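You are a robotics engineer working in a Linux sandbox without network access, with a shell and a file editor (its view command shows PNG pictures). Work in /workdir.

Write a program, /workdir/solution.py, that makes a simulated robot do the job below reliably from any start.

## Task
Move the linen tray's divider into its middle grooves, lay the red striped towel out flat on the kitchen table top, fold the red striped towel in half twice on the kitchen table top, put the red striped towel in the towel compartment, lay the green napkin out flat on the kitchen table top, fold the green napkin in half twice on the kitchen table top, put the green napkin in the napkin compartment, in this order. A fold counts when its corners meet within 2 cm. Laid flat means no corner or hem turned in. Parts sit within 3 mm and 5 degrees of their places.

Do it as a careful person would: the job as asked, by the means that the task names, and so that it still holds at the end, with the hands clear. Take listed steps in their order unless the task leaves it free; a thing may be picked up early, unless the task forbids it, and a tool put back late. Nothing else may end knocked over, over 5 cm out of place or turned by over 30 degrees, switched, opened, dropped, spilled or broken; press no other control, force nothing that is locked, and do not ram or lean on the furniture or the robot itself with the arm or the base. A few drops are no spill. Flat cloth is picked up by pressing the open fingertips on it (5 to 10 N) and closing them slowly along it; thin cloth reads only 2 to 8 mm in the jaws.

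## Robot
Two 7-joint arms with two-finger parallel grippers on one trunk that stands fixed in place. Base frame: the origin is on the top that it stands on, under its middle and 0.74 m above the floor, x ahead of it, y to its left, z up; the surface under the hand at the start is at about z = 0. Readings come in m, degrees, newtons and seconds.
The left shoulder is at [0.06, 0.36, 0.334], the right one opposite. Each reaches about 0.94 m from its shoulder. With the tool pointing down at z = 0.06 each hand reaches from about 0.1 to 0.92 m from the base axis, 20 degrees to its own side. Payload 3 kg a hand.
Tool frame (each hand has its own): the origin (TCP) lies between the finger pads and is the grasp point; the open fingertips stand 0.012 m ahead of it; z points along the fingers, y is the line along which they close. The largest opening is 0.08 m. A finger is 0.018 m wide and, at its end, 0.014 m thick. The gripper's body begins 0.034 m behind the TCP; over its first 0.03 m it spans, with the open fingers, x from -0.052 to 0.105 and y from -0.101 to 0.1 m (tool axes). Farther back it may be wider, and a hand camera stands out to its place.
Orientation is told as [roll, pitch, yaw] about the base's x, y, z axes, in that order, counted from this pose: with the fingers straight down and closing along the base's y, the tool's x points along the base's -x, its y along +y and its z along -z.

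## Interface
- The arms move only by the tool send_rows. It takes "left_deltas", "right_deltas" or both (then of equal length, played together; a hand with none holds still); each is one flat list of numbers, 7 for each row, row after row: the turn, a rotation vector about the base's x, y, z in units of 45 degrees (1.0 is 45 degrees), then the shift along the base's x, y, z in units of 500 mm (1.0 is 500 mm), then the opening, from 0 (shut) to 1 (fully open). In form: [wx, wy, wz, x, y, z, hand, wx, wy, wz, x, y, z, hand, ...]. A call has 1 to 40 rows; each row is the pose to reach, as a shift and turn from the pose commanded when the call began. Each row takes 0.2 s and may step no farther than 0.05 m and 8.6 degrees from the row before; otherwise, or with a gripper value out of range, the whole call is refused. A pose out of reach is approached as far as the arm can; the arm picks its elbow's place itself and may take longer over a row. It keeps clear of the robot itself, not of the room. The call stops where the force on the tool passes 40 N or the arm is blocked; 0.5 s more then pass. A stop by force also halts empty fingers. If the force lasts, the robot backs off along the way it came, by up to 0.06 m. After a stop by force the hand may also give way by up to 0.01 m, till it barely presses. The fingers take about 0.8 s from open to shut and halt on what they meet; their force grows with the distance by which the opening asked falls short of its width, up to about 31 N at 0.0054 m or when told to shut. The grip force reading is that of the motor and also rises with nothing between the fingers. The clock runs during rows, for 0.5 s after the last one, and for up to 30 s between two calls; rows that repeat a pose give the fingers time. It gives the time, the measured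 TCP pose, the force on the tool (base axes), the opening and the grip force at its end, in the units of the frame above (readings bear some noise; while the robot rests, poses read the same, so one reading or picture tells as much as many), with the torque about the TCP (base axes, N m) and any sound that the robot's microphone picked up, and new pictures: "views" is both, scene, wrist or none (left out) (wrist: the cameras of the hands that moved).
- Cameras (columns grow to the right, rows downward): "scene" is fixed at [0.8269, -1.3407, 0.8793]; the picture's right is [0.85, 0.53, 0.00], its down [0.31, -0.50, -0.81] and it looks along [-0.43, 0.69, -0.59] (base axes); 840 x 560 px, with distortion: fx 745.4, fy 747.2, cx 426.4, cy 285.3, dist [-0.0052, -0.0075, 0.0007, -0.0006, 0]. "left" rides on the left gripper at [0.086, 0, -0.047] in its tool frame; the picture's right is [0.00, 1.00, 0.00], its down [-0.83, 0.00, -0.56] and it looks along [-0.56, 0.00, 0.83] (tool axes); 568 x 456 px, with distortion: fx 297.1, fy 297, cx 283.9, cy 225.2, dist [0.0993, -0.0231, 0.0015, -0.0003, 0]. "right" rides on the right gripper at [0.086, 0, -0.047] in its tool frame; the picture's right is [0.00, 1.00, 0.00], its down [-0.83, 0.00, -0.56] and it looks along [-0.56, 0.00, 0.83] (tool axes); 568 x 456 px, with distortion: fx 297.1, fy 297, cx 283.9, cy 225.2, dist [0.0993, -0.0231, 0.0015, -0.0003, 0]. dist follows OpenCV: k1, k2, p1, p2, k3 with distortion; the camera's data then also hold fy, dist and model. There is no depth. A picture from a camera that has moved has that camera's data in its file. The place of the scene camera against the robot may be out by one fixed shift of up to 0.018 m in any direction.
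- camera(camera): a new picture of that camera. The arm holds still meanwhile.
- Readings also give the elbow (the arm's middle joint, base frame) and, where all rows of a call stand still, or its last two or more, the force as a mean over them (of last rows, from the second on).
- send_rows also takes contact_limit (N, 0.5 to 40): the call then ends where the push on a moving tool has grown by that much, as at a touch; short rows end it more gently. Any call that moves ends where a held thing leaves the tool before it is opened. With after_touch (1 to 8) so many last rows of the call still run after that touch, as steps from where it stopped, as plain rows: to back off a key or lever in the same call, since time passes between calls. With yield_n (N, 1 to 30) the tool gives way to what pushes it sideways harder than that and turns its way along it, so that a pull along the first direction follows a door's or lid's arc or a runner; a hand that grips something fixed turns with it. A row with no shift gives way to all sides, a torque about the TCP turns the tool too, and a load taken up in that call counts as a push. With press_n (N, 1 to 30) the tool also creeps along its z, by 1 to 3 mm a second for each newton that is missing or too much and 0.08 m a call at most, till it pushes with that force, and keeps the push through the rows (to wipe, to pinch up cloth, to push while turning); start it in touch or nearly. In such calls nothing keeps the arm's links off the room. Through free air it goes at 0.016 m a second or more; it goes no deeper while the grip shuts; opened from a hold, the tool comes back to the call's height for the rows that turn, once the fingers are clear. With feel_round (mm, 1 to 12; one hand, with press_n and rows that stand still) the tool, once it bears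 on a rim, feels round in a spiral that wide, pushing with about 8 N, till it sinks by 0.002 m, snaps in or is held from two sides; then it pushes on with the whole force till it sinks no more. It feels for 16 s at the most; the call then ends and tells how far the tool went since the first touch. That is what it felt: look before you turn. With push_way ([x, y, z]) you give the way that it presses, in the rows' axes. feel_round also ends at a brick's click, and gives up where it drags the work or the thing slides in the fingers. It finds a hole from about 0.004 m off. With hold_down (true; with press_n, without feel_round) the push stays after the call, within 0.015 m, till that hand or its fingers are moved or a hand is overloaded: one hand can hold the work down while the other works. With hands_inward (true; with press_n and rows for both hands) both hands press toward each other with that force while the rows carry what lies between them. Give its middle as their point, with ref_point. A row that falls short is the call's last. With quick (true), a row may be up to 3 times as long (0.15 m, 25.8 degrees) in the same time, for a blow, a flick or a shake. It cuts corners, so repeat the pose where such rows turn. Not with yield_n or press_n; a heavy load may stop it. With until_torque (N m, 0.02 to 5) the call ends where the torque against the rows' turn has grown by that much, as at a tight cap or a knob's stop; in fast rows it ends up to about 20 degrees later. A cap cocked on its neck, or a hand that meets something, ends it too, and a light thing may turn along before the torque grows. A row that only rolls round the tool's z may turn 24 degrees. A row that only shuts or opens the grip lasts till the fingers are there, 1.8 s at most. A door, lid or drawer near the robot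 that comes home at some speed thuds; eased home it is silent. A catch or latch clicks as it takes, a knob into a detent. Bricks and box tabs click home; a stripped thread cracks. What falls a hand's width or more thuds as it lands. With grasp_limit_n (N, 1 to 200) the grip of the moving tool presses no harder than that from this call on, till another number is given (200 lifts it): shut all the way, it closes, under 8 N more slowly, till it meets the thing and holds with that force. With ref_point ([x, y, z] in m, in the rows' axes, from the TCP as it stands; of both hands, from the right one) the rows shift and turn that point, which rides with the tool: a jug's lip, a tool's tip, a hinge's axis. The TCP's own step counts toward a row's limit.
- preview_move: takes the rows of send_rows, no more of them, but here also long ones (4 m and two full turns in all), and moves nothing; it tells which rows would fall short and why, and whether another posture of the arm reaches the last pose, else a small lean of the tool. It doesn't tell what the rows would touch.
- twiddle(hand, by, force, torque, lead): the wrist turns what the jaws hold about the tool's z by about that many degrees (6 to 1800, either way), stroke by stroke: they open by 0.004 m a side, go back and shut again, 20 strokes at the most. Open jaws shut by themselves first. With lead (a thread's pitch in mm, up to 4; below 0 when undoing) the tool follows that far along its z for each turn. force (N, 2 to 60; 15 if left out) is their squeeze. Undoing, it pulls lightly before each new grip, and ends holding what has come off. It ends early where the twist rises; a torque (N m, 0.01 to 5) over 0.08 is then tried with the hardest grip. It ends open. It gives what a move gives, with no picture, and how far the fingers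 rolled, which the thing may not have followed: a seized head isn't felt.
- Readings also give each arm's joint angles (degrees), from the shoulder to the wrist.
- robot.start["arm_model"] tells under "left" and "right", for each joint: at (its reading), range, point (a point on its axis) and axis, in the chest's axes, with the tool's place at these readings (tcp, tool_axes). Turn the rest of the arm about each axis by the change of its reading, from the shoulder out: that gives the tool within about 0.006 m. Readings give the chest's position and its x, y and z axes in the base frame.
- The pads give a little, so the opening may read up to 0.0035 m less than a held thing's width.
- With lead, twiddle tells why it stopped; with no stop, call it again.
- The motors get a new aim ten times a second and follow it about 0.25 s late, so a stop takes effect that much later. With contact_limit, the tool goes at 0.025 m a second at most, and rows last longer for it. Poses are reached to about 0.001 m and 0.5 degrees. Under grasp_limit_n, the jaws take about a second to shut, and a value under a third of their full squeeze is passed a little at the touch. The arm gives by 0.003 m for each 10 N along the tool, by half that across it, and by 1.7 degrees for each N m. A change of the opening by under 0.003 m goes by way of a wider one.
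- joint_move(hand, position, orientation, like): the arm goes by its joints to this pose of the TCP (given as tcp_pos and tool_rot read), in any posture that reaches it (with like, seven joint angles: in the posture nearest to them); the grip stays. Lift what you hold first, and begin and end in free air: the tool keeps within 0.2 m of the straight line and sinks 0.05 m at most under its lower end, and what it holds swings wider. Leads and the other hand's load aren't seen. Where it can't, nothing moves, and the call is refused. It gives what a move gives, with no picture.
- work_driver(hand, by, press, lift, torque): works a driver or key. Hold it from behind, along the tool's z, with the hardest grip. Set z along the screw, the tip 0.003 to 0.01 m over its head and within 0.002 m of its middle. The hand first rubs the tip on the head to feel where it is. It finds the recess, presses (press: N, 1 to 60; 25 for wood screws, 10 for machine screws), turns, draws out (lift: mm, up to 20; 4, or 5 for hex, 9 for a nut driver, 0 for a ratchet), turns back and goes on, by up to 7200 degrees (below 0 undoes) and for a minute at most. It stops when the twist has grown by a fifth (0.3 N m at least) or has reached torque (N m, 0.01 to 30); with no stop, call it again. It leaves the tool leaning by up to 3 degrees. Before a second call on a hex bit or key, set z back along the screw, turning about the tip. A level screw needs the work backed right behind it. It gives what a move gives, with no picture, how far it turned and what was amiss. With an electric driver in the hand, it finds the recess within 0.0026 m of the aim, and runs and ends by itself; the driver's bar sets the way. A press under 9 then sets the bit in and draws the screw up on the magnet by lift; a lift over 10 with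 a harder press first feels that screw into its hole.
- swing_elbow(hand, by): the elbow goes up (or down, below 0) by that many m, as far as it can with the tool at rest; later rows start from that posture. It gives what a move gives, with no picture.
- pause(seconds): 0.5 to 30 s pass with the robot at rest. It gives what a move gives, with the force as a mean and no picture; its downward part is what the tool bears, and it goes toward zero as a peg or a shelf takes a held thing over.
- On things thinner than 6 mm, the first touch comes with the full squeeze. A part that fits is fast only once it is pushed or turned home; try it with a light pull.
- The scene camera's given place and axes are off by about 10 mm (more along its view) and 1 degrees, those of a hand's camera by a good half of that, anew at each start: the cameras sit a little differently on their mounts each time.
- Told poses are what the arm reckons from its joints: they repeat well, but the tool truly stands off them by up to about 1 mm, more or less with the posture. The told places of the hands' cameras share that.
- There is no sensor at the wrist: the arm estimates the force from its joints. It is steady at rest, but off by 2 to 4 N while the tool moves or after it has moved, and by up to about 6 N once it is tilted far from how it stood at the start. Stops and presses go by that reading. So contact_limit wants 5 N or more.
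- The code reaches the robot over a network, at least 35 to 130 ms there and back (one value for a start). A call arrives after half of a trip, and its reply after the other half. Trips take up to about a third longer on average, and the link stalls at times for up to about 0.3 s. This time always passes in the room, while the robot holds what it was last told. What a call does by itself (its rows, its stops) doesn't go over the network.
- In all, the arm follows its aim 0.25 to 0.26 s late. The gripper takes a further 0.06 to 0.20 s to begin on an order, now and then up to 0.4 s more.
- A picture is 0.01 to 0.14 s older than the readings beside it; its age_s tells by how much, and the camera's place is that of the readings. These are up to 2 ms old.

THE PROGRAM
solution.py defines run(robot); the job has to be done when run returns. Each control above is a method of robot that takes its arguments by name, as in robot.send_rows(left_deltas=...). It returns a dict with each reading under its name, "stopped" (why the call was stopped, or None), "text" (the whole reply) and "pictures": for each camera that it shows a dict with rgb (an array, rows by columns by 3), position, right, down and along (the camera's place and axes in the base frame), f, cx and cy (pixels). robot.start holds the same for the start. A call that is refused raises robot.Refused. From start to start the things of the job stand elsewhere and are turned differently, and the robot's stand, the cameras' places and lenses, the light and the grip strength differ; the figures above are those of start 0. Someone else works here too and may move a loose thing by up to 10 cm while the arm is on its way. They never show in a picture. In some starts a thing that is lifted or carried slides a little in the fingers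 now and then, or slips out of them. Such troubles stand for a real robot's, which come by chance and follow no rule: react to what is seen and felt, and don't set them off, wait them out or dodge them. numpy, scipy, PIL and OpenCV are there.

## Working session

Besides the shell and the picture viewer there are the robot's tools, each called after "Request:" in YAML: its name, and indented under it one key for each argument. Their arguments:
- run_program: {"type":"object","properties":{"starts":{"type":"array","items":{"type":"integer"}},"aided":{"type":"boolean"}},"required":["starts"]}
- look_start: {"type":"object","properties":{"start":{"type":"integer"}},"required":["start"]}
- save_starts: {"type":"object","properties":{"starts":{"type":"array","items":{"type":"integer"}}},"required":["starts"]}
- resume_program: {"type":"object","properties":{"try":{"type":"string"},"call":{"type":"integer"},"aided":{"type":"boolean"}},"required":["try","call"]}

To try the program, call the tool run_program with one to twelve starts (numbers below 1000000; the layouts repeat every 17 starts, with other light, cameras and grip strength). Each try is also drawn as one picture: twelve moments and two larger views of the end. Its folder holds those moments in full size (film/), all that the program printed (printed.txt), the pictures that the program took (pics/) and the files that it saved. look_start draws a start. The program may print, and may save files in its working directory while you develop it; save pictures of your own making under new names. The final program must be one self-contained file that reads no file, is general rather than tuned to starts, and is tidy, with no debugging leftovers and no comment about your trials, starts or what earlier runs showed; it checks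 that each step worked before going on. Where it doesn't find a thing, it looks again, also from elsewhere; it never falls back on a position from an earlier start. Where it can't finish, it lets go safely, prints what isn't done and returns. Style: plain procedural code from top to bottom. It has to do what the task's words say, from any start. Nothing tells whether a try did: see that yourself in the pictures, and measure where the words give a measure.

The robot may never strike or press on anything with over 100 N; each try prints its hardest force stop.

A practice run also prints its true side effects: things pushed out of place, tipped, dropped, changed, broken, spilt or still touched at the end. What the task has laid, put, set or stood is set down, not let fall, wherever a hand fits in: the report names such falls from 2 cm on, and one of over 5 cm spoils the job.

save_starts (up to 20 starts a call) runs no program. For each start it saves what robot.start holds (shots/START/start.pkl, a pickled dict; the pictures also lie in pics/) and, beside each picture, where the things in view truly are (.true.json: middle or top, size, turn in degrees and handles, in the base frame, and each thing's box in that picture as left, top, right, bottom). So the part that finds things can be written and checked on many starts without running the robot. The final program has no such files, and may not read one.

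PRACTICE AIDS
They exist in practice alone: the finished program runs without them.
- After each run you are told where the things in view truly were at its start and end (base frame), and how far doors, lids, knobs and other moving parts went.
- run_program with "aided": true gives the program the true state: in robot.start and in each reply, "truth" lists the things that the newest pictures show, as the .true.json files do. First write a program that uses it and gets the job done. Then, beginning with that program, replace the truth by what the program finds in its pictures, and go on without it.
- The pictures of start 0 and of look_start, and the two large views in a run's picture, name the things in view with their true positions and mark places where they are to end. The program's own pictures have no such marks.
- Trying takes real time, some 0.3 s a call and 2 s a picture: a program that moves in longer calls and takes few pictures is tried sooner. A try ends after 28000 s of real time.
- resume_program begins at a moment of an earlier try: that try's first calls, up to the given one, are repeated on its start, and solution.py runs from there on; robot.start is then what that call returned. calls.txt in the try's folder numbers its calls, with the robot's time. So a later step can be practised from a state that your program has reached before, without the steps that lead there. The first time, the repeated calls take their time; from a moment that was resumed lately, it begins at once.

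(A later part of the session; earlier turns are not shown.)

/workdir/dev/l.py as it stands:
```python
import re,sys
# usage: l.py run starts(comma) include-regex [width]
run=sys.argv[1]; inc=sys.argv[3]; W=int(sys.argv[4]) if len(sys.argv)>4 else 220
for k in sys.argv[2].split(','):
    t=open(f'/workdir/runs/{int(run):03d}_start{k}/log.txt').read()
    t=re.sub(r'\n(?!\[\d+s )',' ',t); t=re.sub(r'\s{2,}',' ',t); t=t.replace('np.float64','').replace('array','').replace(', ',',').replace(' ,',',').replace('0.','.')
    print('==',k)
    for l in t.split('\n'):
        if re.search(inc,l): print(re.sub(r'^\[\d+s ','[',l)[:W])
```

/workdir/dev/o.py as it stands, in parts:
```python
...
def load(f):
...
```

```bash
cd /workdir/dev; python3 s.py 023 0,1,2,3,4,5,6,7,8,9,10,11 | cut -c1-1500; cat d1.py; cat s.py
```

```text
== 0 lane: 0,cloth: towel,inset: 0.009,near: 0.105,end: 0,raise: 0.008
  29s[N 0.27] e0.5 R16 hang.445 e1.3 L29 hang.506 e2.9 RX133 T.495 next0.6 * R25 T.409 hung UNFLIP [-82.6,35.2,114.7,14.5,-36.8,61. 
  177s[N 0.84] hem1.2far R19 L22 T.412 OUT 
  214s[N 0.92] SLID 
  228s[0 1.0] R25 L25 FOLD FOLD 
  271s[1 0.51] * L37 ZIP .0078 [[.604,.188,.001],[.29,. TWO !the fingers did not get both layers! 
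  309s[N 0.48] e0.3 LX103 hang.351 e0.3 * R25 hang.511 e2.3 * L39 T.449 next4.7 * R22 T.302 hung 
  458s[N 0.39] e0.6 R22 hang.339 e4.0 L34 hang.418 e1.2 R19 T.399 nextinf !no second corner of the towel could be taken! UNFLIP [-116.4,-39.3,101.0,89.1,28.2,116 
  580s[N 0.25] e1.3 LX1 * hang.425 e0.6 R27 hang.503 e4.5 L32 T.445 nextinf !no second corner of the towel could be taken! 
  709s[N 0.18] e0.8 * R3 hang.310 e1.0 L25 hang.502 e1.2 * * R53 TB ^^^^^^^^^^^^^^^^^^^^^^ SystemError: dev clock cap 
== 1 lane: 1,cloth: napkin,inset: 0.009,near: 0.105,end: 0,raise: 0.008
  26s[N 0.18] e0.2 R3 hang.316 e5.8 L18 hang.419 e-0. R21 T.371 next0.7 R21 T.294 hung UNFLIP [-75.7,44.1,11.3,138.9,-44.9,67. 
  170s[N 0.9] hem0.8far R21 L23 T.287 OUT 
  211s[N 0.78] SLID 
  227s[0 1.0] R18 L18 FOLD FOLD 
  263s[N 0.5] LENIENT 1 L25 ZIP .0074 [[.598,.173,.005],[.6,.1 TWO !the fingers did not get both layers! 
  295s[N 0.47] e0.3 R23 hang.339 e0.5 L25 hang.345 e1.4 R3 hang.295 e0.5 L25 hang.322 e1.5 R3 hang.282 e0.4 L37 hang.32 e0.5 R23 T.276 nextinf !no second corner of the napkin could be taken! 
  533s[N 0.31] e0.4 R23 hang.415 e0.8 L35 T.360 next2.0 R71 * T.270 hung 
  644s[N 0.71] hem2.8near * R28 * L23 T.266 OUT 
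  699s[N 0.75] SLID 
  714s[0 0.98] R21 L23 FOLD FOLD 
  752s[N 0.49] LENIENT 1 L23 (row 8 (right hand): LEFT TOOL; the command) !row 8 (right hand): LEFT TOOL; the comma!
== 2 lane: 2,cloth: towel,inset: 0.006,near: 0.105,end: 20,raise: 0
  23s[N 0.27] e1.2 R72 hang.403 e0.3 L25 hang.458 e0.5 (row 7 (right hand): LEFT TOOL; the command) R43 T.479 next2.1 R29 T.395 hung 
  167s[N 0.42] e0.4 R29 hang.504 e0.5 * L18 T.522 next1.3 * R18 T.396 hung 
  290s[0 0.99] R22 L25 FOLD FOLD 
  326s[N 0.53] LENIENT 1 L36 ZIP .0133 [[.586,.184,.001],[.293,0 (row 4 (right hand): LEFT TOOL; the command) !row 4 (right hand): LEFT TOOL; the comma! 
  354s[N 0.46] e0.2 (reach:row 4 (row 4: joint 1 at its end (1 is at the shoulder); sho) UNFLIP [163.9,-66.9,-92.2,113.9,-69.4,76 R32 hang.333 e0.2 Lmiss e3.3 L22 hang.506 e3.6 R32 T.434 nextinf !no second corner of the towel could be taken! 
  515s[N 0.3] e1.2 L22 hang.497 e1.4 R25 T.529 next1.7 R18 T.392 hung 
  622s[0 0.99] (reach:row 24 (row 24: meet the other arm; short by 0) R25 L25 FOLD FOLD 
  665s[1 0.51] L25 ZIP .0079 [[.303,.193,.003],[.612,0 TWO !the fingers did not get both layers! 
  696s[N 0.51] e0.3 (reach:row 4 (row 4: joint 1 at its end (1 is at the shoulder); sho) UNFLIP [163.7,-7.4,-9.1,113.7,-72.1,80 RX13 hang.346 e1.9 L25 hang.532 e2.5 * R36 T.501 TB ^^^^^^^^^^^^^^^^^^^^^^ SystemError: dev clock cap 
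== 3 lane: 3,cloth: napkin,inset: 0.006,near: 0.105,end: 20,raise: 0
  23s[N 0.21] e0.5 R22 hang.312 e0.7 * L22 hang.410 e0.2 R34 * T.346 next2.4 * R2 T.244 hung UNFLIP [-78.7,39.8,112.1,139.8,-41.3,64. 
  174s[N 0.68] hem1.3near R2 L22 T.272 OUT 
  211s[N 0.79] SLID 
  226s[N 0.99] hem1.9near R22 L22 T.281 OUT 
  266s[N 0.91] SLID 
  280s[0 1.0] R22 L2 FOLD FOLD 
  316s[1 0.5] L22 (reach:row 2 (row 2: meet the other arm; short by 0.0) ZIP .0084 [[.304,.179,.004],[.336,0 TWO FOLD FOLD 
  358s[2 0.26] seat:yes R31 L25 PLOW !a pinch missed! 
  403s[N 0.25] e0.4 R31 hang.198 e0.6 L28 hang.226 e0.9 (40N) R22 hang.406 e0.5 L22 T.426 next3.6 R28 T.271 hung UNFLIP [-79.8,38.4,112.6,139.9,-39.8,63. 
  580s[N 0.51] e0.6 * * R11 hang.490 e0.9 L22 T.371 next3.7 R2 T.267 hung UNFLIP [-115.1,-5.1,92.0,87.4,35.1,121. 
  696s[N 0.42] e0.6 * R31 hang.328 e1.1 L25 (40N) hang.425 e0.9 R25 T.329 nextinf !no second corner of the napkin could be taken!
== 4 lane: 4,cloth: towel,inset: 0.009,near: 0.097,end: 0,raise: 0
  27s[N 0.27] e0.6 (40N) (40N) (40N) R23 hang.502 e6.4 L35 T.417 next3.4 R27 T.368 hung 
  133s[N 0.45] e0.5 R27 hang.453 e0.8 (40N) (40N) (40N) * L35 hang.399 e0.5 R31 hang.456 e1.1 L16 T.418 nextinf !no second corner of the towel could be taken! 
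  302s[N 0.22] e1.0 * * R27 hang.463 e1.6 L23 hang.395 e1.5 * R31 hang.373 e1.6 L2 hang.456 e1.0 RX125 T.384 next1.8 R23 T.439 hung UNFLIP [-134.5,-2.3,132.1,9.7,12.8,109 UNFLIP [-81.7,35.0,114.0,139.9,-36.5,61. 
  532s[N 0.59] heminf e0.6 LX125 (row 3 (left hand): LEFT TOOL; the commande) !row 3 (left hand): LEFT TOOL; the comman! 
  556s[N 0.56] heminf e0.7 * L31 hang.458 e1.3 R23 hang.431 e2.5 (40N) (40N) L23 T.482 nextinf !no second corner of the towel could be taken! 
  685s[N 0.19] e1.1 * R51 hang.213 e1.0 (40N) (40N) (40N) L39 hang.522 e6.3 R86 * e7.0 * R23 TB ^^^^^^^^^^^^^^^^^^^^^^ SystemError: dev clock cap 
== 5 lane: 5,cloth: napkin,inset: 0.009,near: 0.097,end: 0,raise: 0
  25s[N 0.2] e0.2 * * R21 hang.357 e1.1 L29 T.322 next3.6 R21 T.244 hung 
  141s[N 0.65] hem3.0far R21 L81 T.267 OUT 
  176s[N 0.83] SLID 
  192s[0 0.97] R21 L18 FOLD FOLD 
  234s[1 0.5] L23 (reach:row 2 (row 2: meet the other arm; short by 0.0) (reach:row 1 (row 1: meet the other arm; short by 0.0) !out of reach! +
  286s[N 0.48] e0.3 L31 hang.302 e2.4 * R23 hang.276 e0.2 L23 hang.355 e1.4 R21 T.310 next3.0 R26 T.259 hung UNFLIP [-116.1,-37.4,102.3,89.8,26.8,115 
  469s[N 0.3] e0.4 (row 2 (right hand): LEFT TOOL; the command) * Rmiss 
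  496s[N 0.3] e0.2 (row 8 (right hand): LEFT TOOL; the command) R21 hang.426 e1.1 L23 T.347 nextinf !no second corner of the napkin could be taken! UNFLIP [-114.9,-44.3,96.2,88.8,31.9,118. 
  593s[N 0.17] e0.8 (reach:row 5 (row 5: joint 1 at its end (1 is at the shoulder); sho) (reach:row 2 (row 2: joint 1 at its end (1 is at the shoulder); sho) !out of reach! 
  611s[N 0.17] e1.3 R44 hang.348 e2.1 * L26 hang.294 e1.9 R26 hang.333 e0.9 L23 hang.357 e2.3 R88 T.376 next2.1 R21 T.292 hung TB ^^^^^^^^^^^^^^^^^^^^^^ SystemError: dev clock cap 
== 6 lane: 6,cloth: towel,inset: 0.009,near: 0.097,end: 20,raise: 0.008
  27s[N 0.3] e1.0 (40N) (40N) R17 hang.540 e2.0 * L53 T.364 next1.2 R25 T.440 hung UNFLIP [-8.2,37.7,112.9,14.0,-39.2,63. 
  140s[N 0.52] e0.4 (40N) (40N) L25 hang.559 e2.3 R28 T.452 next0.7 R28 T.414 hung 
  246s[0 1.0] (row 24 (left hand): BLOCKED a) !row 24 (left hand): BLOCKED! 
  260s[0 1.0] R25 L25 FOLD FOLD 
  295s[1 0.53] L39 ZIP .0073 [[.596,.184,.001],[.318,0 TWO FOLD FOLD 
  336s[2 0.27] seat:yes * R62 * L39 PLOW CARRY PUT STOWED 
  410s[N 0.18] e0.2 * R22 hang.272 e1.5 L2 hang.371 e-0. * R22 T.291 next1.3 R22 T.326 hung 
  545s[N 0.62] heminf e0.4 RX104 hang.338 e1.8 L28 hang.312 e0.4 R28 hang.307 e1.2 * L25 hang.371 e-0. R22 T.314 next2.8 R25 T.279 hung UNFLIP [-118.2,-35.2,105.6,89.2,25.0,114 
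  764s[N 0.6] SLID
== 7 lane: 7,cloth: napkin,inset: 0.009,near: 0.097,end: 20,raise: 0.008
  26s[N 0.17] e0.6 * R23 hang.330 e0.4 (40N) LX109 hang.462 e-0. R19 T.361 next4.2 R19 T.286 hung UNFLIP [-78.5,4.3,111.9,139.6,-41.5,64. 
  161s[N 0.9] hem1.2far R21 L21 T.286 OUT 
  196s[N 0.76] SLID 
  211s[0 1.0] R21 L19 FOLD FOLD 
  249s[1 0.5] L25 (reach:row 2 (row 2: meet the other arm; short by 0.0) ZIP .008 [[.595,.181,.001],[.598,. TWO FOLD FOLD 
  295s[2 0.26] seat:yes R32 * L25 PLOW CARRY PUT STOWED 
  365s[N 0.3] e0.3 R23 hang.542 e2.1 L29 T.455 next1.1 R25 T.413 hung 
  466s[N 0.38] e0.1 R23 hang.463 e2.2 L9 hang.462 e0.7 R25 T.482 next3.1 R25 T.339 hung UNFLIP [-115.7,-41.8,98.6,88.7,29.8,117. 
  608s[N 0.41] e0.6 * R25 hang.469 e1.1 L4 T.461 nextinf !no second corner of the towel could be taken! 
  698s[N 0.23] e1.2 R36 hang.351 e0.9 L25 hang.496 e1.4 * R29 T.501 TB ^^^^^^^^^^^^^^^^^^^^^^ SystemError: dev clock cap 
== 8 lane: 8,cloth: towel,inset: 0.006,near: 0.105,end: 0,raise: 0.008
  28s[N 0.32] e0.4 RX143 (row 21 (right hand): LEFT TOOL; the comman) !row 21 (right hand): LEFT TOOL; the comm! 
  60s[N 0.23] e2.4 * R24 hang.346 e1.3 L18 hang.461 e0.9 * R32 T.469 T.480 nextinf !no second corner of the towel could be taken! 
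  194s[N 0.29] e0.5 R32 hang.398 e2.9 L24 hang.452 e2.9 RX115 T.448 next2.9 R24 T.349 hung UNFLIP [-116.5,-38.9,101.6,89.0,27.9,116 
  336s[N 0.86] heminf e0.2 L24 hang.511 e0.4 R28 T.501 next1.4 R24 T.387 hung 
  440s[N 0.85] hem1.6far R24 L28 T.403 OUT 
  481s[N 0.83] SLID 
  496s[0 1.0] R24 L28 FOLD FOLD 
  537s[1 0.51] L35 ZIP .008 [[.306,.18,.001],[.593,.1 TWO FOLD FOLD 
  582s[2 0.25] seat:yes * R59 * L46 PLOW CARRY PUT STOWED 
  652s[N 0.19] e0.4 R24 hang.352 e1.0 L24 hang.368 e0.1 RX115 T.308 next2.7 R21 T.273 hung
== 9 lane: 9,cloth: napkin,inset: 0.006,near: 0.105,end: 0,raise: 0.008
  26s[N 0.18] e0.7 (40N) (40N) * RX137 hang.316 e1.6 * L24 hang.387 e0.2 R62 * e1.2 * R24 T.356 next2.5 R22 T.278 hung 
  190s[N 0.77] hem1.6far R24 L22 T.289 OUT 
  226s[N 0.8] SLID 
  241s[N 0.95] hem2.5near R22 L24 T.285 OUT 
  282s[N 0.86] SLID 
  296s[N 1.0] hem1.7near R24 L26 T.286 OUT UNFLIP [-86.5,3.8,117.8,141.0,-32.3,58. 
  338s[N 0.87] SLID 
  353s[0 0.99] R22 * L22 FOLD FOLD 
  395s[1 0.5] * L26 ZIP .0084 [[.602,.18,.001],[.596,. TWO FOLD FOLD 
  441s[2 0.25] seat:yes R43 L36 PLOW CARRY PUT STOWED 
  506s[N 0.26] e1.1 * R29 hang.379 e2.4 L31 hang.454 e1.4 RX134 T.410 T.421 nextinf !no second corner of the towel could be taken! 
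  637s[N 0.21] e0.6 * R26 hang.288 e1.1 * L26 hang.520 e0.7 * R29 T.466 next0.5 * R26 T.409 hung
== 10 lane: 10,cloth: towel,inset: 0.009,near: 0.105,end: 20,raise: 0
  28s[N 0.3] e0.7 (40N) (40N) (40N) (40N) R26 hang.457 e0.6 L28 hang.501 e0.6 R2 T.479 next2.9 * R24 T.345 hung 
  170s[N 0.93] hem1.4far (row 7 (left hand): LEFT TOOL; the commande) * R24 L18 T.404 OUT 
  220s[N 0.93] SLID 
  236s[0 0.99] R28 L24 FOLD FOLD 
  282s[N 0.54] LENIENT 1 L38 ZIP .0096 [[.59,.181,.001],[.303,. (row 3 (right hand): LEFT TOOL; the command) !row 3 (right hand): LEFT TOOL; the comma! 
  308s[N 0.45] e0.2 (reach:row 4 (row 4: joint 1 at its end (1 is at the shoulder); sho) UNFLIP [163.7,-68.0,-91.5,114.7,-7.9,77 * R48 hang.334 e0.4 L26 hang.461 e1.2 R26 T.521 next0.8 R26 T.406 T.409 hung 
  471s[0 0.99] R24 L24 FOLD FOLD 
  507s[1 0.51] L42 ZIP .0076 [[.299,.185,.001],[.595,0 TWO FOLD FOLD 
  548s[2 0.27] seat:yes * R64 * L42 PLOW CARRY PUT STOWED 
  619s[N 0.17] e0.3 R2 hang.312 e2.2 L6 hang.404 e0.0 R16 T.361 next2.9 RX106 T.265 hung UNFLIP [-82.7,35.0,114.7,14.5,-36.5,61. 
  753s[N 0.82] hem1.1far R2 L22 T.284 OUT
== 11 lane: 11,cloth: napkin,inset: 0.009,near: 0.105,end: 20,raise: 0
  26s[N 0.18] e0.2 R2 hang.310 e0.4 L2 hang.430 e-0. R2 T.389 next1.2 RX102 T.291 hung UNFLIP [-81.1,36.3,113.6,139.9,-37.7,62. 
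  164s[N 0.9] hem1.1far R2 L2 T.287 OUT 
  199s[N 0.86] SLID 
  213s[0 0.99] R2 L2 FOLD FOLD 
  268s[1 0.5] L27 ZIP .0082 [[.598,.177,.001],[.598,0 TWO FOLD FOLD 
  306s[2 0.26] seat:no (row 1 (left hand): LEFT TOOL; the commande) !row 1 (left hand): LEFT TOOL; the comman! !the divider is not in its middle grooves! 
  342s[2 0.26] !the divider is not in its middle grooves! +
  365s[N 0.26] e0.2 * R27 hang.244 e2.5 (40N) (40N) (40N) (40N) L27 hang.361 e0.8 R2 T.371 nextinf !no second corner of the napkin could be taken! 
  499s[N 0.2] e0.8 R65 * hang.247 e7.0 * L31 hang.389 e1.8 R27 T.381 next4.1 R24 T.229 hung UNFLIP [-119.2,-32.7,108.6,89.5,22.9,113 
  645s[N 0.47] e1.8 R24 hang.401 e2.9 L2 T.387 next3.8 R2 T.227 hung UNFLIP [146.2,28.5,-12.3,141.1,29.0,57. 
  749s[N 0.68] hem1.5far * R2 L2 T.286 OUT
import o,sys,glob
from o import *
run=sys.argv[1]; lanes=sys.argv[2].split(',')
ims=[];labs=[]
for k in lanes:
    fs=sorted(glob.glob(f'/workdir/runs/{run}_start{k}/s*.pkl'))
    for i,f in enumerate(fs):
        if f.endswith('diag.pkl') and not fs[i-1].endswith('diag.pkl'):
            nxt=next((g for g in fs[i:] if g.endswith('find.pkl')),None)
            for g in (f,nxt):
                if g is None: ims.append(ims[-1]*0); labs.append(''); continue
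                d=load(g); im=drawn(d,(0.17,0.68,0.0,0.62),False)
                if g==f:
                    h=next((x for x in fs[i+1:i+2] if x.endswith('hover.pkl')),None)
                    if h: cv2.circle(im,px(pickle.load(open(h,'rb'))['now']['right_tcp_pos'],(0.17,0.68,0.0,0.62)),9,(0,255,0),2)
                ims.append(im); labs.append(lab(g))
sheet(ims,6,labs,310)
import re,sys
# compact story: s.py run starts
run=sys.argv[1]
for k in sys.argv[2].split(','):
    t=open(f'/workdir/runs/{int(run):03d}_start{k}/log.txt').read()
    t=re.sub(r'\n(?!\[\d+s )',' ',t); t=re.sub(r'\s{2,}',' ',t); t=t.replace('np.float64','').replace(', ',',')
    out=[]
    for l in t.split('\n'):
        m=re.match(r'\[\d+s (\d+)\.\d c(\d+)\] +(.*)',l)
        if not m: continue
        c,n,b=m.groups(); w=b.split(' ')
        f=lambda x:x.replace('0.','.')
        if w[0]=='lane': out.append(re.sub("[{}']",'',b[5:])[:90]+'\n ')
        elif w[0]=='SEAT': out.append('seat:'+w[-1])
        elif w[0]=='PINCH': out.append(w[2]+re.search(r' w(\S+)',b).group(1).replace('0.00','').replace('0.0','X') if w[1]=='ok' else w[2]+'miss')
        elif w[0]=='STATE': out.append(f'\n  {c}s[{w[1][0]} {w[-1]}]')
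        elif w[0]=='HANG': out.append('hang'+f(w[1][:5]))
        elif w[0] in('HEM','NEXT'): out.append(w[0].lower()+w[1][:3]+({'True':'far','False':'near'}.get(w[2],'') if w[0]=='HEM' else ''))
        elif w[0]=='edge' and w[1]=='spot': out.append('e'+w[2][:3])
        elif w[0]=='TAUT': out.append('T'+f(w[1][:5]))
        elif w[0]=='TROUBLE': out.append('!'+re.sub(r' [LR] \[.*','',b[8:])[:70]+'!')
        elif w[0]=='!!' and 'as much as' not in b: out.append('('+('reach:'+re.sub(r'.*can: ','',b)[:60] if 'out of reach' in b else '40N' if 'at 40 N' in b else b[3:75])+')')
        elif w[0]=='Traceback': out.append('TB '+b[-50:])
        elif w[0] in('FOLD','TWO','PLOW','CARRY','PUT','STOWED','FETCH','RESHUT','hung','OUT','SLID'): out.append(w[0] if w[0]!='RESHUT' else '*')
        elif w[0].isupper() and w[0] not in('RECT','SPAN'): out.append(f(b[:40]))
    L=' '.join(out).split('\n'); o2=[]; prev=None
    for l in L:
        key=re.sub(r'[\d.]+','',l)
        if key==prev and '!' in l: o2[-1]+='+'
        elif l.strip(): o2.append(l.replace('stopped in row','row').replace('the arm was blocked (arm near the other','BLOCKED').replace('the arm would meet','meet').replace('the held thing left the tool','LEFT TOOL'))
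        prev=key
    print('==',k,'\n'.join(o2))
```

```bash
cd /workdir/dev; python3 d1.py 023 0,2,4,6,7,8,9,10; cp ../tmp/m.jpg ../tmp/m1.jpg; python3 -c "
from PIL import Image; print(Image.open('../tmp/m1.jpg').size)"; cat o.py | head -60
```

```text
(1872, 2570)
import kin, sys, pickle, glob, os, numpy as np, cv2
for _f in sorted(glob.glob('/workdir/src/[a-z]_*.py')): exec(compile(open(_f).read(), _f, 'exec'))
D['quiet'] = True
S.update(table=dict(front=0.608, left=0.536, right=-0.90), tray=dict(middle=np.array([0.353, -0.097]), along=np.array([1.0, 0]), length=0.424, width=0.276), wood={}, mount={})
def load(f):
    d = pickle.load(open(f, 'rb')); d['hand'] = h = f.split('/')[-1].split('_')[1]; s = f.split('/')[-2].split('start')[-1]
    d['pic']['rgb'] = np.ascontiguousarray(cv2.imdecode(d['png'], 1)[:, :, ::-1])
    if 'S' in d: S.update(d['S']); S['now'] = d['now']
    elif h != 'scene':
        raw = d['pic']; S['now'] = d['now'] = d['last']
        def conv(raw, L): return {'rgb': raw['rgb'], 'hand': h, 'opening': L[h + '_gripper_width'], 'tool': (np.array(L[h + '_tcp_pos']), kin.rot(*L[h + '_tool_rot'])), 'position': raw['position'], 'axes': np.array([raw['right'], raw['down'], raw['along']]), 'lens': np.array([[raw['f'], 0, raw['cx']], [0, raw['fy'], raw['cy']], [0, 0, 1]]), 'dist': raw['dist']}
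        d['pic'] = remount(conv(raw, d['now']), np.load(f'/workdir/tmp/fix_{s}_{h}.npy'))
        c = pickle.load(open(sorted(glob.glob(os.path.dirname(f) + f'/s*_{h}_cal.pkl'))[0], 'rb')); c['pic']['rgb'] = np.ascontiguousarray(cv2.imdecode(c['png'], 1)[:, :, ::-1])
        learn_wood(conv(c['pic'], c['last']), (0.25, 0.55, 0.1, 0.45) if h == 'left' else (0.3, 0.55, -0.55, -0.3))
    D['truth'] = d['truth']
    return d
def sheet(ims, cols, labels=None, W=None, out='/workdir/tmp/m.jpg'):
    ims = [np.ascontiguousarray(np.clip(i, 0, 255).astype(np.uint8)) for i in ims]
    if W: ims = [cv2.resize(i, (W, int(i.shape[0] * W / i.shape[1])), interpolation=cv2.INTER_AREA if W < i.shape[1] else cv2.INTER_CUBIC) for i in ims]
    for i, l in zip(ims, labels or []): cv2.putText(i, l, (4, 14), 0, 0.45, (0, 255, 255), 1)
    H = max(i.shape[0] for i in ims); Wd = max(i.shape[1] for i in ims)
    ims = [np.pad(i, ((0, H - i.shape[0] + 2), (0, Wd - i.shape[1] + 2), (0, 0))) for i in ims]
    while len(ims) % cols: ims.append(ims[0] * 0)
    cv2.imwrite(out, np.vstack([np.hstack(ims[r:r + cols]) for r in range(0, len(ims), cols)])[:, :, ::-1], [cv2.IMWRITE_JPEG_QUALITY, 90])
def lab(f): return f.split('/')[-2].split('start')[-1] + ' ' + f.split('/')[-1][1:-4]
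def px(p, box): return (int(round((p[1] - box[2]) / MM)), int(round((p[0] - box[0]) / MM)))
def drawn(d, box, seg=True):
    rgb = np.ascontiguousarray(redraw(d['pic'], grid(box, 0.002))[0].astype(np.uint8))
    for cloth in ('towel', 'napkin'):
        sh = see_cloth(d['pic'], cloth, box) if seg else None
        if sh:
            cv2.polylines(rgb, [np.array([px(p, box) for p in sh['outline']])], True, (0, 255, 255), 1)
            for c in sh['corners']:
                cv2.circle(rgb, px(c['at'], box), 7, (255, 255, 0), 1); cv2.putText(rgb, f"{c['flaw']:.1f}", tuple(np.add(px(c['at'], box), (7, -5)).tolist()), 0, 0.55, (255, 255, 0), 1)
        for p in truth(cloth)[0]: cv2.circle(rgb, px(p, box), 3, (0, 80, 255) if p[2] < 0.02 else (255, 0, 255), -1)
    return rgb
BOXES = {'B': (0.17, 0.65, 0.0, 0.6), 'A': (0.0, 0.65, -0.93, -0.4), 'T': (0.1, 0.6, -0.28, 0.1)}
if __name__ == '__main__':
    mode, cols, Wd = sys.argv[1], int(sys.argv[2]), int(sys.argv[3]); fs = sys.argv[4:]
    sheet([load(f)['pic']['rgb'] if mode == 'raw' else drawn(load(f), BOXES[mode.upper()], mode.isupper()) for f in fs], cols, [lab(f) for f in fs], Wd)
```

View /workdir/tmp/m1.jpg

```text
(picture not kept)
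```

```bash
cd /workdir; python3 - <<'E'
import pickle,glob,numpy as np
for f in sorted(glob.glob('shots/*/start.pkl'),key=lambda s:int(s.split('/')[1])):
    p=pickle.load(open(f,'rb'))['pictures']['scene']
    print(f.split('/')[1],np.round(p['position'],2),np.round(p['along'],2),round(p['f']),p['rgb'].shape)
E
ls runs | sed 's/_start.*//' | uniq -c | tr '\n' ' '; ls runs/*/*scene*.pkl | sed 's/.*runs.//' | awk -F/ '{print $1}' | uniq -c | tr '\n' ' '; ls runs/023_start0 runs/023_start0/film | head -40 | tr '\n' ' '; python3 dev/l.py 023 0,1,2,3,5,6,7,8,9,10,11 'TWO|ZIP|PLOW' 60 2>/dev/null || (cd dev; python3 l.py 023 0,1,2,3,5,6,7,8,9,10,11 'TWO|ZIP|PLOW' 60)
```

```text
0 [ 0.83 -1.34  0.88] [-0.43  0.69 -0.59] 745 (560, 840, 3)
1 [ 1.08 -0.51  0.64] [-0.84  0.15 -0.51] 582 (560, 840, 3)
2 [0.55 0.51 1.1 ] [-0.24 -0.6  -0.77] 696 (560, 840, 3)
3 [ 0.27 -1.13  0.82] [-0.    0.67 -0.74] 514 (560, 840, 3)
4 [ 0.92 -0.86  1.21] [-0.52  0.33 -0.79] 701 (560, 840, 3)
5 [ 0.2  -1.05  0.9 ] [ 0.12  0.6  -0.79] 529 (560, 840, 3)
6 [ 0.95 -0.79  0.69] [-0.69  0.42 -0.59] 632 (560, 840, 3)
7 [ 1.26 -0.92  0.81] [-0.74  0.41 -0.53] 754 (560, 840, 3)
8 [ 1.08 -0.58  0.7 ] [-0.8   0.21 -0.56] 623 (560, 840, 3)
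9 [ 0.95 -0.71  0.75] [-0.66  0.34 -0.67] 645 (560, 840, 3)
10 [ 1.15 -0.93  0.97] [-0.66  0.42 -0.62] 754 (560, 840, 3)
11 [ 1.14 -0.89  1.  ] [-0.65  0.4  -0.64] 754 (560, 840, 3)
12 [ 1.01 -0.66  0.69] [-0.74  0.3  -0.6 ] 620 (560, 840, 3)
13 [ 0.97 -0.66  0.76] [-0.66  0.3  -0.69] 620 (560, 840, 3)
14 [ 0.91 -0.83  0.72] [-0.62  0.45 -0.65] 616 (560, 840, 3)
15 [ 0.88 -0.76  0.81] [-0.6   0.4  -0.69] 563 (560, 840, 3)
16 [ 1.26 -0.86  0.88] [-0.73  0.37 -0.57] 754 (560, 840, 3)
      1 002       4 003      12 004      12 005      12 006       1 007       1 008       1 009      12 010      12 011      12 012      12 013      12 014       6 015      12 016       1 017       1 018       1 019       1 020       1 021       1 022      12 023       1 002_start0       1 003_start0       1 003_start1       1 003_start2       1 003_start3       2 004_start1       2 004_start11       2 004_start14       2 004_start16       2 004_start7       1 005_start0       1 005_start1       2 005_start10       1 005_start11       1 005_start2       1 005_start3       1 005_start4       1 005_start5       1 005_start6       1 005_start7       1 005_start8       1 005_start9 runs/023_start0: calls.txt film film.png log.txt pics printed.txt s001_left_cal.pkl s002_right_cal.pkl s003_left_cal.pkl s004_right_cal.pkl s005_left_cal.pkl s006_right_cal.pkl s007_right_edge.pkl s008_left_tray.pkl s009_right_find.pkl s010_right_find.pkl s011_right_hover.pkl s012_left_rough.pkl s013_left_trail.pkl s014_left_hover.pkl s015_right_rough.pkl s016_right_trail.pkl s017_right_hover.pkl s018_right_diag.pkl s019_right_hover.pkl s020_left_find.pkl s021_right_hover.pkl s022_left_hover.pkl s023_right_out.pkl s024_left_find.pkl s025_right_hover.pkl s026_left_hover.pkl s027_left_find.pkl s028_right_hover.pkl s029_left_hover.pkl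 s030_left_hung.pkl s031_left_laid.pkl s032_left_find.pkl s033_right_hover.pkl == 0
[297.4 c147] ZIP .0078 [[.604,.188,.001],[.29,.192,.001],[.2
[301.3 c150] TWO .0025 .0036 [[.604,.188,.001],[.29,.191,.00
== 1
[285.9 c142] ZIP .0074 [[.598,.173,.005],[.6,.197,.001],[.31
[287.9 c145] TWO .0032 .0025 [[.595,.169,.005],[.596,.187,.0
== 2
[343.6 c164] ZIP .0133 [[.586,.184,.001],[.293,.188,.001],[.
[682.1 c322] ZIP .0079 [[.303,.193,.003],[.612,.219,.006],[.
[685.9 c325] TWO .0022 .0025 [[.302,.193,.005],[.612,.218,.0
== 3
[337.2 c176] ZIP .0084 [[.304,.179,.004],[.336,.209,.001],[.
[339.6 c179] TWO .0034 .0022 [[.305,.178,.004],[.337,.208,.0
[395.0 c214] PLOW .0025 .0031 [[.614,.169,.001],[.621,.176,.
== 5
== 6
[313.6 c156] ZIP .0073 [[.596,.184,.001],[.318,.203,.001],[.
[317.7 c159] TWO .005 .0039 [[.587,.173,.001],[.325,.195,.00
[381.2 c197] PLOW .0039 .0062 [[.621,.17,.018],[.606,.181,.0
== 7
[274.1 c144] ZIP .008 [[.595,.181,.001],[.598,.179,.006],[.3
[276.6 c147] TWO .0034 .0025 [[.592,.178,.001],[.596,.176,.0
[333.9 c183] PLOW .0025 .0032 [[.619,.171,.003],[.62,.169,.0
== 8
[558.0 c267] ZIP .008 [[.306,.18,.001],[.593,.181,.001],[.59
[562.0 c270] TWO .0049 .0035 [[.308,.176,.001],[.587,.173,.0
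[624.6 c307] PLOW .0046 .0059 [[.612,.166,.004],[.617,.167,.
== 9
[42.7 c225] ZIP .0084 [[.602,.18,.001],[.596,.179,.003],[.30
[423.1 c228] TWO .0038 .0026 [[.597,.174,.001],[.594,.175,.0
[476.2 c263] PLOW .0036 .0043 [[.614,.158,.005],[.609,.16,.0
== 10
[298.3 c151] ZIP .0096 [[.59,.181,.001],[.303,.175,.001],[.2
[525.2 c259] ZIP .0076 [[.299,.185,.001],[.595,.183,.001],[.
[529.0 c262] TWO .005 .0042 [[.309,.174,.001],[.588,.175,.00
[594.6 c299] PLOW .0042 .0064 [[.613,.163,.002],[.616,.166,.
== 11
[285.3 c142] ZIP .0082 [[.598,.177,.001],[.598,.177,.002],[.
[287.7 c145] TWO .0034 .0027 [[.593,.171,.001],[.593,.172,.0
```

```bash
cd /workdir; cp -r src tmp/src_v12; cat dev/ed.py; cat dev/f1.py; cd dev; python3 f1.py 023 0,1,2,3,5,6,7,8,9,10,11 | cut -c1-260; sed -n 1,400p ../runs/023_start10/calls.txt | awk -F'[ ]+' '{print}' | cut -c1-110 | sed -n '1,12p'
```

```text
class F:
    def __init__(s,name): s.p='/workdir/src/'+name; s.t=open(s.p).read()
    def sub(s,a,b):
        assert s.t.count(a)==1,(s.t.count(a),a)
        s.t=s.t.replace(a,b); return s
    def span(s,a,b,new):
        i=s.t.index(a); j=s.t.index(b,i) if b else len(s.t)
        s.t=s.t[:i]+new+s.t[j:]; return s
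    def __enter__(s): return s
    def __exit__(s,e,*a):
        if e is None: open(s.p,'w').write(s.t)
import re,sys,numpy as np
run=sys.argv[1]
for k in sys.argv[2].split(','):
    t=open(f'/workdir/runs/{int(run):03d}_start{k}/log.txt').read()
    t=re.sub(r'\n(?!\[\d+s )',' ',t); L=t.split('\n')
    def arr(s): return np.array(eval(re.findall(r'\[\[[^\[\]]*\], \[[^\[\]]*\], \[[^\[\]]*\], \[[^\[\]]*\]\]',s)[-1]))
    def P(a): return ' '.join('(%d %d %d)'%tuple(np.round(p*1000)) for p in a)
    last=None; mode=None
    for l in L:
        if ' RECT ' in l: last=l
        if 'STATE 0' in l or 'LENIENT 0' in l:
            m=re.search(r'\]\] (\[[^\]]*\]) (\S+) (\S+) (\S+) (\S+)',last)
            print('==',k,l[:40].split('] ')[1],'miss',m.group(1),'stray',m.group(2),m.group(3),m.group(4)); print('  flat',P(arr(last))); mode=1
        if mode and 'FOLD hung' in l: print('  hung',P(arr(l)))
        if mode and 'FOLD laid' in l: print('  laid',P(arr(l))); mode=2
        if mode==2 and ' RECT ' in l:
            m=re.search(r'\]\] (\[[^\]]*\]) (\S+) (\S+) (\S+) (\S+)',last)
            a=arr(l); d=np.linalg.norm(a[:,None]-a[None],axis=2)+np.eye(4)
            print('  seen',P(a),'gap',np.round(d.min(1).max()*1000),'miss',m.group(1),'stray',m.group(2),m.group(3),m.group(4)); mode=None
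== 0 STATE 0 0 1 1.0 miss [0.0014, 0.0025, 0.0028, 0.0031] stray 0.0037 0.4296 0.3148
  flat (593 515 11) (282 512 2) (284 80 2) (600 89 12)
  hung (603 72 24) (294 86 25) (293 45 22) (602 46 27)
  laid (604 174 1) (290 177 1) (288 169 3) (604 172 13)
  seen (604 174 1) (290 178 1) (288 170 4) (604 172 13) gap 12.0 miss [0.0012, 0.001, 0.0005, 0.0004] stray 0.0022 0.2191 0.3158
== 1 STATE 0 0 1 1.0 miss [0.0017, 0.0074, 0.0043, 0.0033] stray 0.0052 0.3202 0.3234
  flat (595 478 7) (600 165 1) (274 153 2) (276 472 9)
  hung (602 49 21) (607 51 42) (290 44 22) (285 73 29)
  laid (605 171 6) (612 199 -1) (289 167 3) (282 176 1)
  seen (606 170 6) (613 197 -2) (290 169 3) (283 178 1) gap 29.0 miss [0.004, 0.0078, 0.0131, 0.0027] stray 0.0091 0.1597 0.3234
== 1 STATE 0 0 1 0.98 miss [0.0025, 0.0053, 0.0069, 0.0017] stray 0.0064 0.3139 0.3222
  flat (281 485 9) (277 175 14) (592 166 9) (600 481 1)
  hung (290 67 20) (298 45 32) (615 48 47) (588 62 26)
  laid (289 172 6) (297 185 20) (617 194 13) (600 183 20)
  seen (289 172 5) (298 186 20) (612 192 17) (599 182 20) gap 22.0 miss [0.0008, 0.0178, 0.004, 0.0117] stray 0.0109 0.1582 0.3262
== 2 STATE 0 0 0 0.99 miss [0.0048, 0.0011, 0.0083, 0.001] stray 0.0069 0.4329 0.3084
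  flat (598 515 15) (290 518 5) (287 90 1) (604 89 8)
  hung (596 86 28) (301 83 24) (273 68 43) (587 56 22)
  laid (605 178 1) (290 178 1) (272 193 1) (588 172 10)
  seen (605 178 1) (290 178 1) (272 193 1) (588 172 10) gap 23.0 miss [0.0201, 0.0072, 0.0032, 0.0103] stray 0.015 0.2164 0.3187
== 2 STATE 0 0 0 0.99 miss [0.0033, 0.0003, 0.0029, 0.0044] stray 0.0051 0.4289 0.3122
  flat (292 503 1) (601 470 1) (570 47 3) (259 77 9)
  hung (303 74 19) (612 64 51) (613 65 27) (301 50 24)
  laid (303 176 1) (615 213 4) (612 173 2) (296 176 10)
  seen (302 176 1) (615 212 4) (611 172 3) (296 176 10) gap 40.0 miss [0.005, 0.0046, 0.0092, 0.0028] stray 0.0085 0.2146 0.3158
== 3 STATE 0 0 2 1.0 miss [0.0029, 0.0006, 0.0028, 0.0107] stray 0.0089 0.3178 0.3233
  flat (278 155 5) (291 464 24) (600 472 1) (601 156 7)
  hung (288 49 25) (296 83 30) (606 61 22) (606 58 26)
  laid (287 172 5) (317 203 1) (609 171 3) (611 174 11)
  seen (287 172 5) (318 203 1) (609 171 3) (611 174 11) gap 44.0 miss [0.0026, 0.0031, 0.0006, 0.0004] stray 0.0027 0.1602 0.3248
== 5 STATE 0 0 1 0.97 miss [0.0065, 0.0053, 0.0062, 0.0027] stray 0.0041 0.319 0.3206
  flat (588 466 8) (595 152 1) (273 154 1) (267 469 3)
  hung (601 85 31) (600 67 22) (287 46 24) (282 77 24)
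  laid (604 177 1) (604 169 1) (282 175 4) (280 174 3)
  seen (604 177 1) (604 168 1) (282 175 4) (280 174 3) gap 9.0 miss [0.0042, 0.0053, 0.0001, 0.0012] stray 0.0046 0.1606 0.3232
== 6 STATE 0 0 0 1.0 miss [0.0015, 0.004, 0.0032, 0.0046] stray 0.0089 0.4326 0.3142
  flat (583 507 2) (271 497 11) (270 74 13) (583 73 4)
== 6 STATE 0 1 0 1.0 miss [0.0017, 0.0041, 0.0033, 0.0056] stray 0.0088 0.4326 0.3141
  flat (583 507 2) (271 497 11) (270 74 13) (583 73 4)
  hung (603 63 23) (304 91 28) (293 50 22) (599 53 24)
  laid (603 172 1) (305 196 1) (283 174 3) (600 170 4)
  seen (603 172 1) (305 196 1) (283 174 3) (600 170 4) gap 31.0 miss [0.001, 0.0026, 0.0006, 0.0016] stray 0.0029 0.2169 0.3166
== 7 STATE 0 0 1 1.0 miss [0.0049, 0.0046, 0.0079, 0.0028] stray 0.0052 0.322 0.3238
  flat (595 471 3) (601 159 3) (277 154 2) (274 471 8)
  hung (603 69 23) (605 58 24) (292 42 27) (291 87 27)
  laid (606 175 1) (609 172 6) (286 172 3) (284 174 1)
  seen (606 175 1) (609 172 6) (287 173 3) (284 174 1) gap 7.0 miss [0.0039, 0.0051, 0.0019, 0.0004] stray 0.004 0.1618 0.3266
== 8 STATE 0 0 1 1.0 miss [0.0026, 0.0063, 0.0043, 0.0007] stray 0.0052 0.4295 0.3159
  flat (284 507 6) (599 506 1) (597 78 1) (284 82 11)
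  hung (290 87 29) (592 62 24) (598 61 25) (294 42 25)
  laid (286 177 1) (602 176 1) (603 172 3) (290 170 11)
  seen (286 177 1) (602 176 1) (603 172 3) (291 170 12) gap 14.0 miss [0.0018, 0.0044, 0.001, 0.0004] stray 0.0058 0.2187 0.3188
== 9 STATE 0 0 3 0.99 miss [0.0063, 0.0067, 0.0019, 0.0061] stray 0.0075 0.319 0.3202
  flat (596 472 1) (594 151 2) (273 152 1) (288 459 21)
  hung (605 71 21) (596 62 23) (286 62 26) (299 85 29)
  laid (611 174 1) (606 172 2) (287 177 1) (290 175 1)
  seen (611 174 1) (606 172 2) (287 177 1) (290 175 1) gap 5.0 miss [0.0082, 0.0077, 0.0017, 0.0002] stray 0.0066 0.1603 0.323
== 10 STATE 0 0 1 0.99 miss [0.0035, 0.001, 0.0004, 0.0027] stray 0.0047 0.4323 0.314
  flat (600 512 4) (282 511 1) (283 81 13) (597 77 1)
  hung (600 80 22) (291 86 27) (276 42 46) (581 65 22)
  laid (605 173 1) (287 172 1) (271 191 7) (588 171 2)
  seen (604 173 1) (287 173 1) (272 191 10) (588 171 2) gap 25.0 miss [0.0178, 0.0029, 0.0013, 0.0048] stray 0.0153 0.2164 0.3268
== 10 STATE 0 0 0 0.99 miss [0.0013, 0.0037, 0.0043, 0.0021] stray 0.0098 0.4338 0.315
  flat (267 501 9) (581 502 1) (583 68 1) (271 72 15)
  hung (293 86 23) (597 66 27) (600 65 20) (301 42 24)
  laid (287 175 1) (603 175 1) (605 169 2) (291 169 13)
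  seen (287 175 1) (603 175 1) (605 169 2) (291 169 14) gap 15.0 miss [0.0004, 0.0014, 0.0015, 0.0034] stray 0.0041 0.2182 0.3187
== 11 STATE 0 0 1 0.99 miss [0.0027, 0.0047, 0.0008, 0.0005] stray 0.0036 0.3201 0.3226
  flat (602 473 1) (599 150 1) (272 153 1) (286 474 17)
  hung (606 68 21) (603 66 23) (287 43 22) (296 86 23)
  laid (609 170 1) (609 170 2) (282 172 1) (298 188 1)
  seen (609 170 1) (609 170 2) (282 172 1) (298 188 1) gap 23.0 miss [0.0041, 0.0051, 0.0005, 0.0009] stray 0.0043 0.1607 0.325
1 3.1 s send_rows
2 3.1 s camera
3 3.2 s camera
4 6.3 s send_rows
5 6.3 s camera
6 6.4 s camera
7 11.7 s send_rows
8 11.7 s camera
9 11.8 s camera
10 17.0 s send_rows
11 17.0 s camera
12 19.9 s send_rows
```

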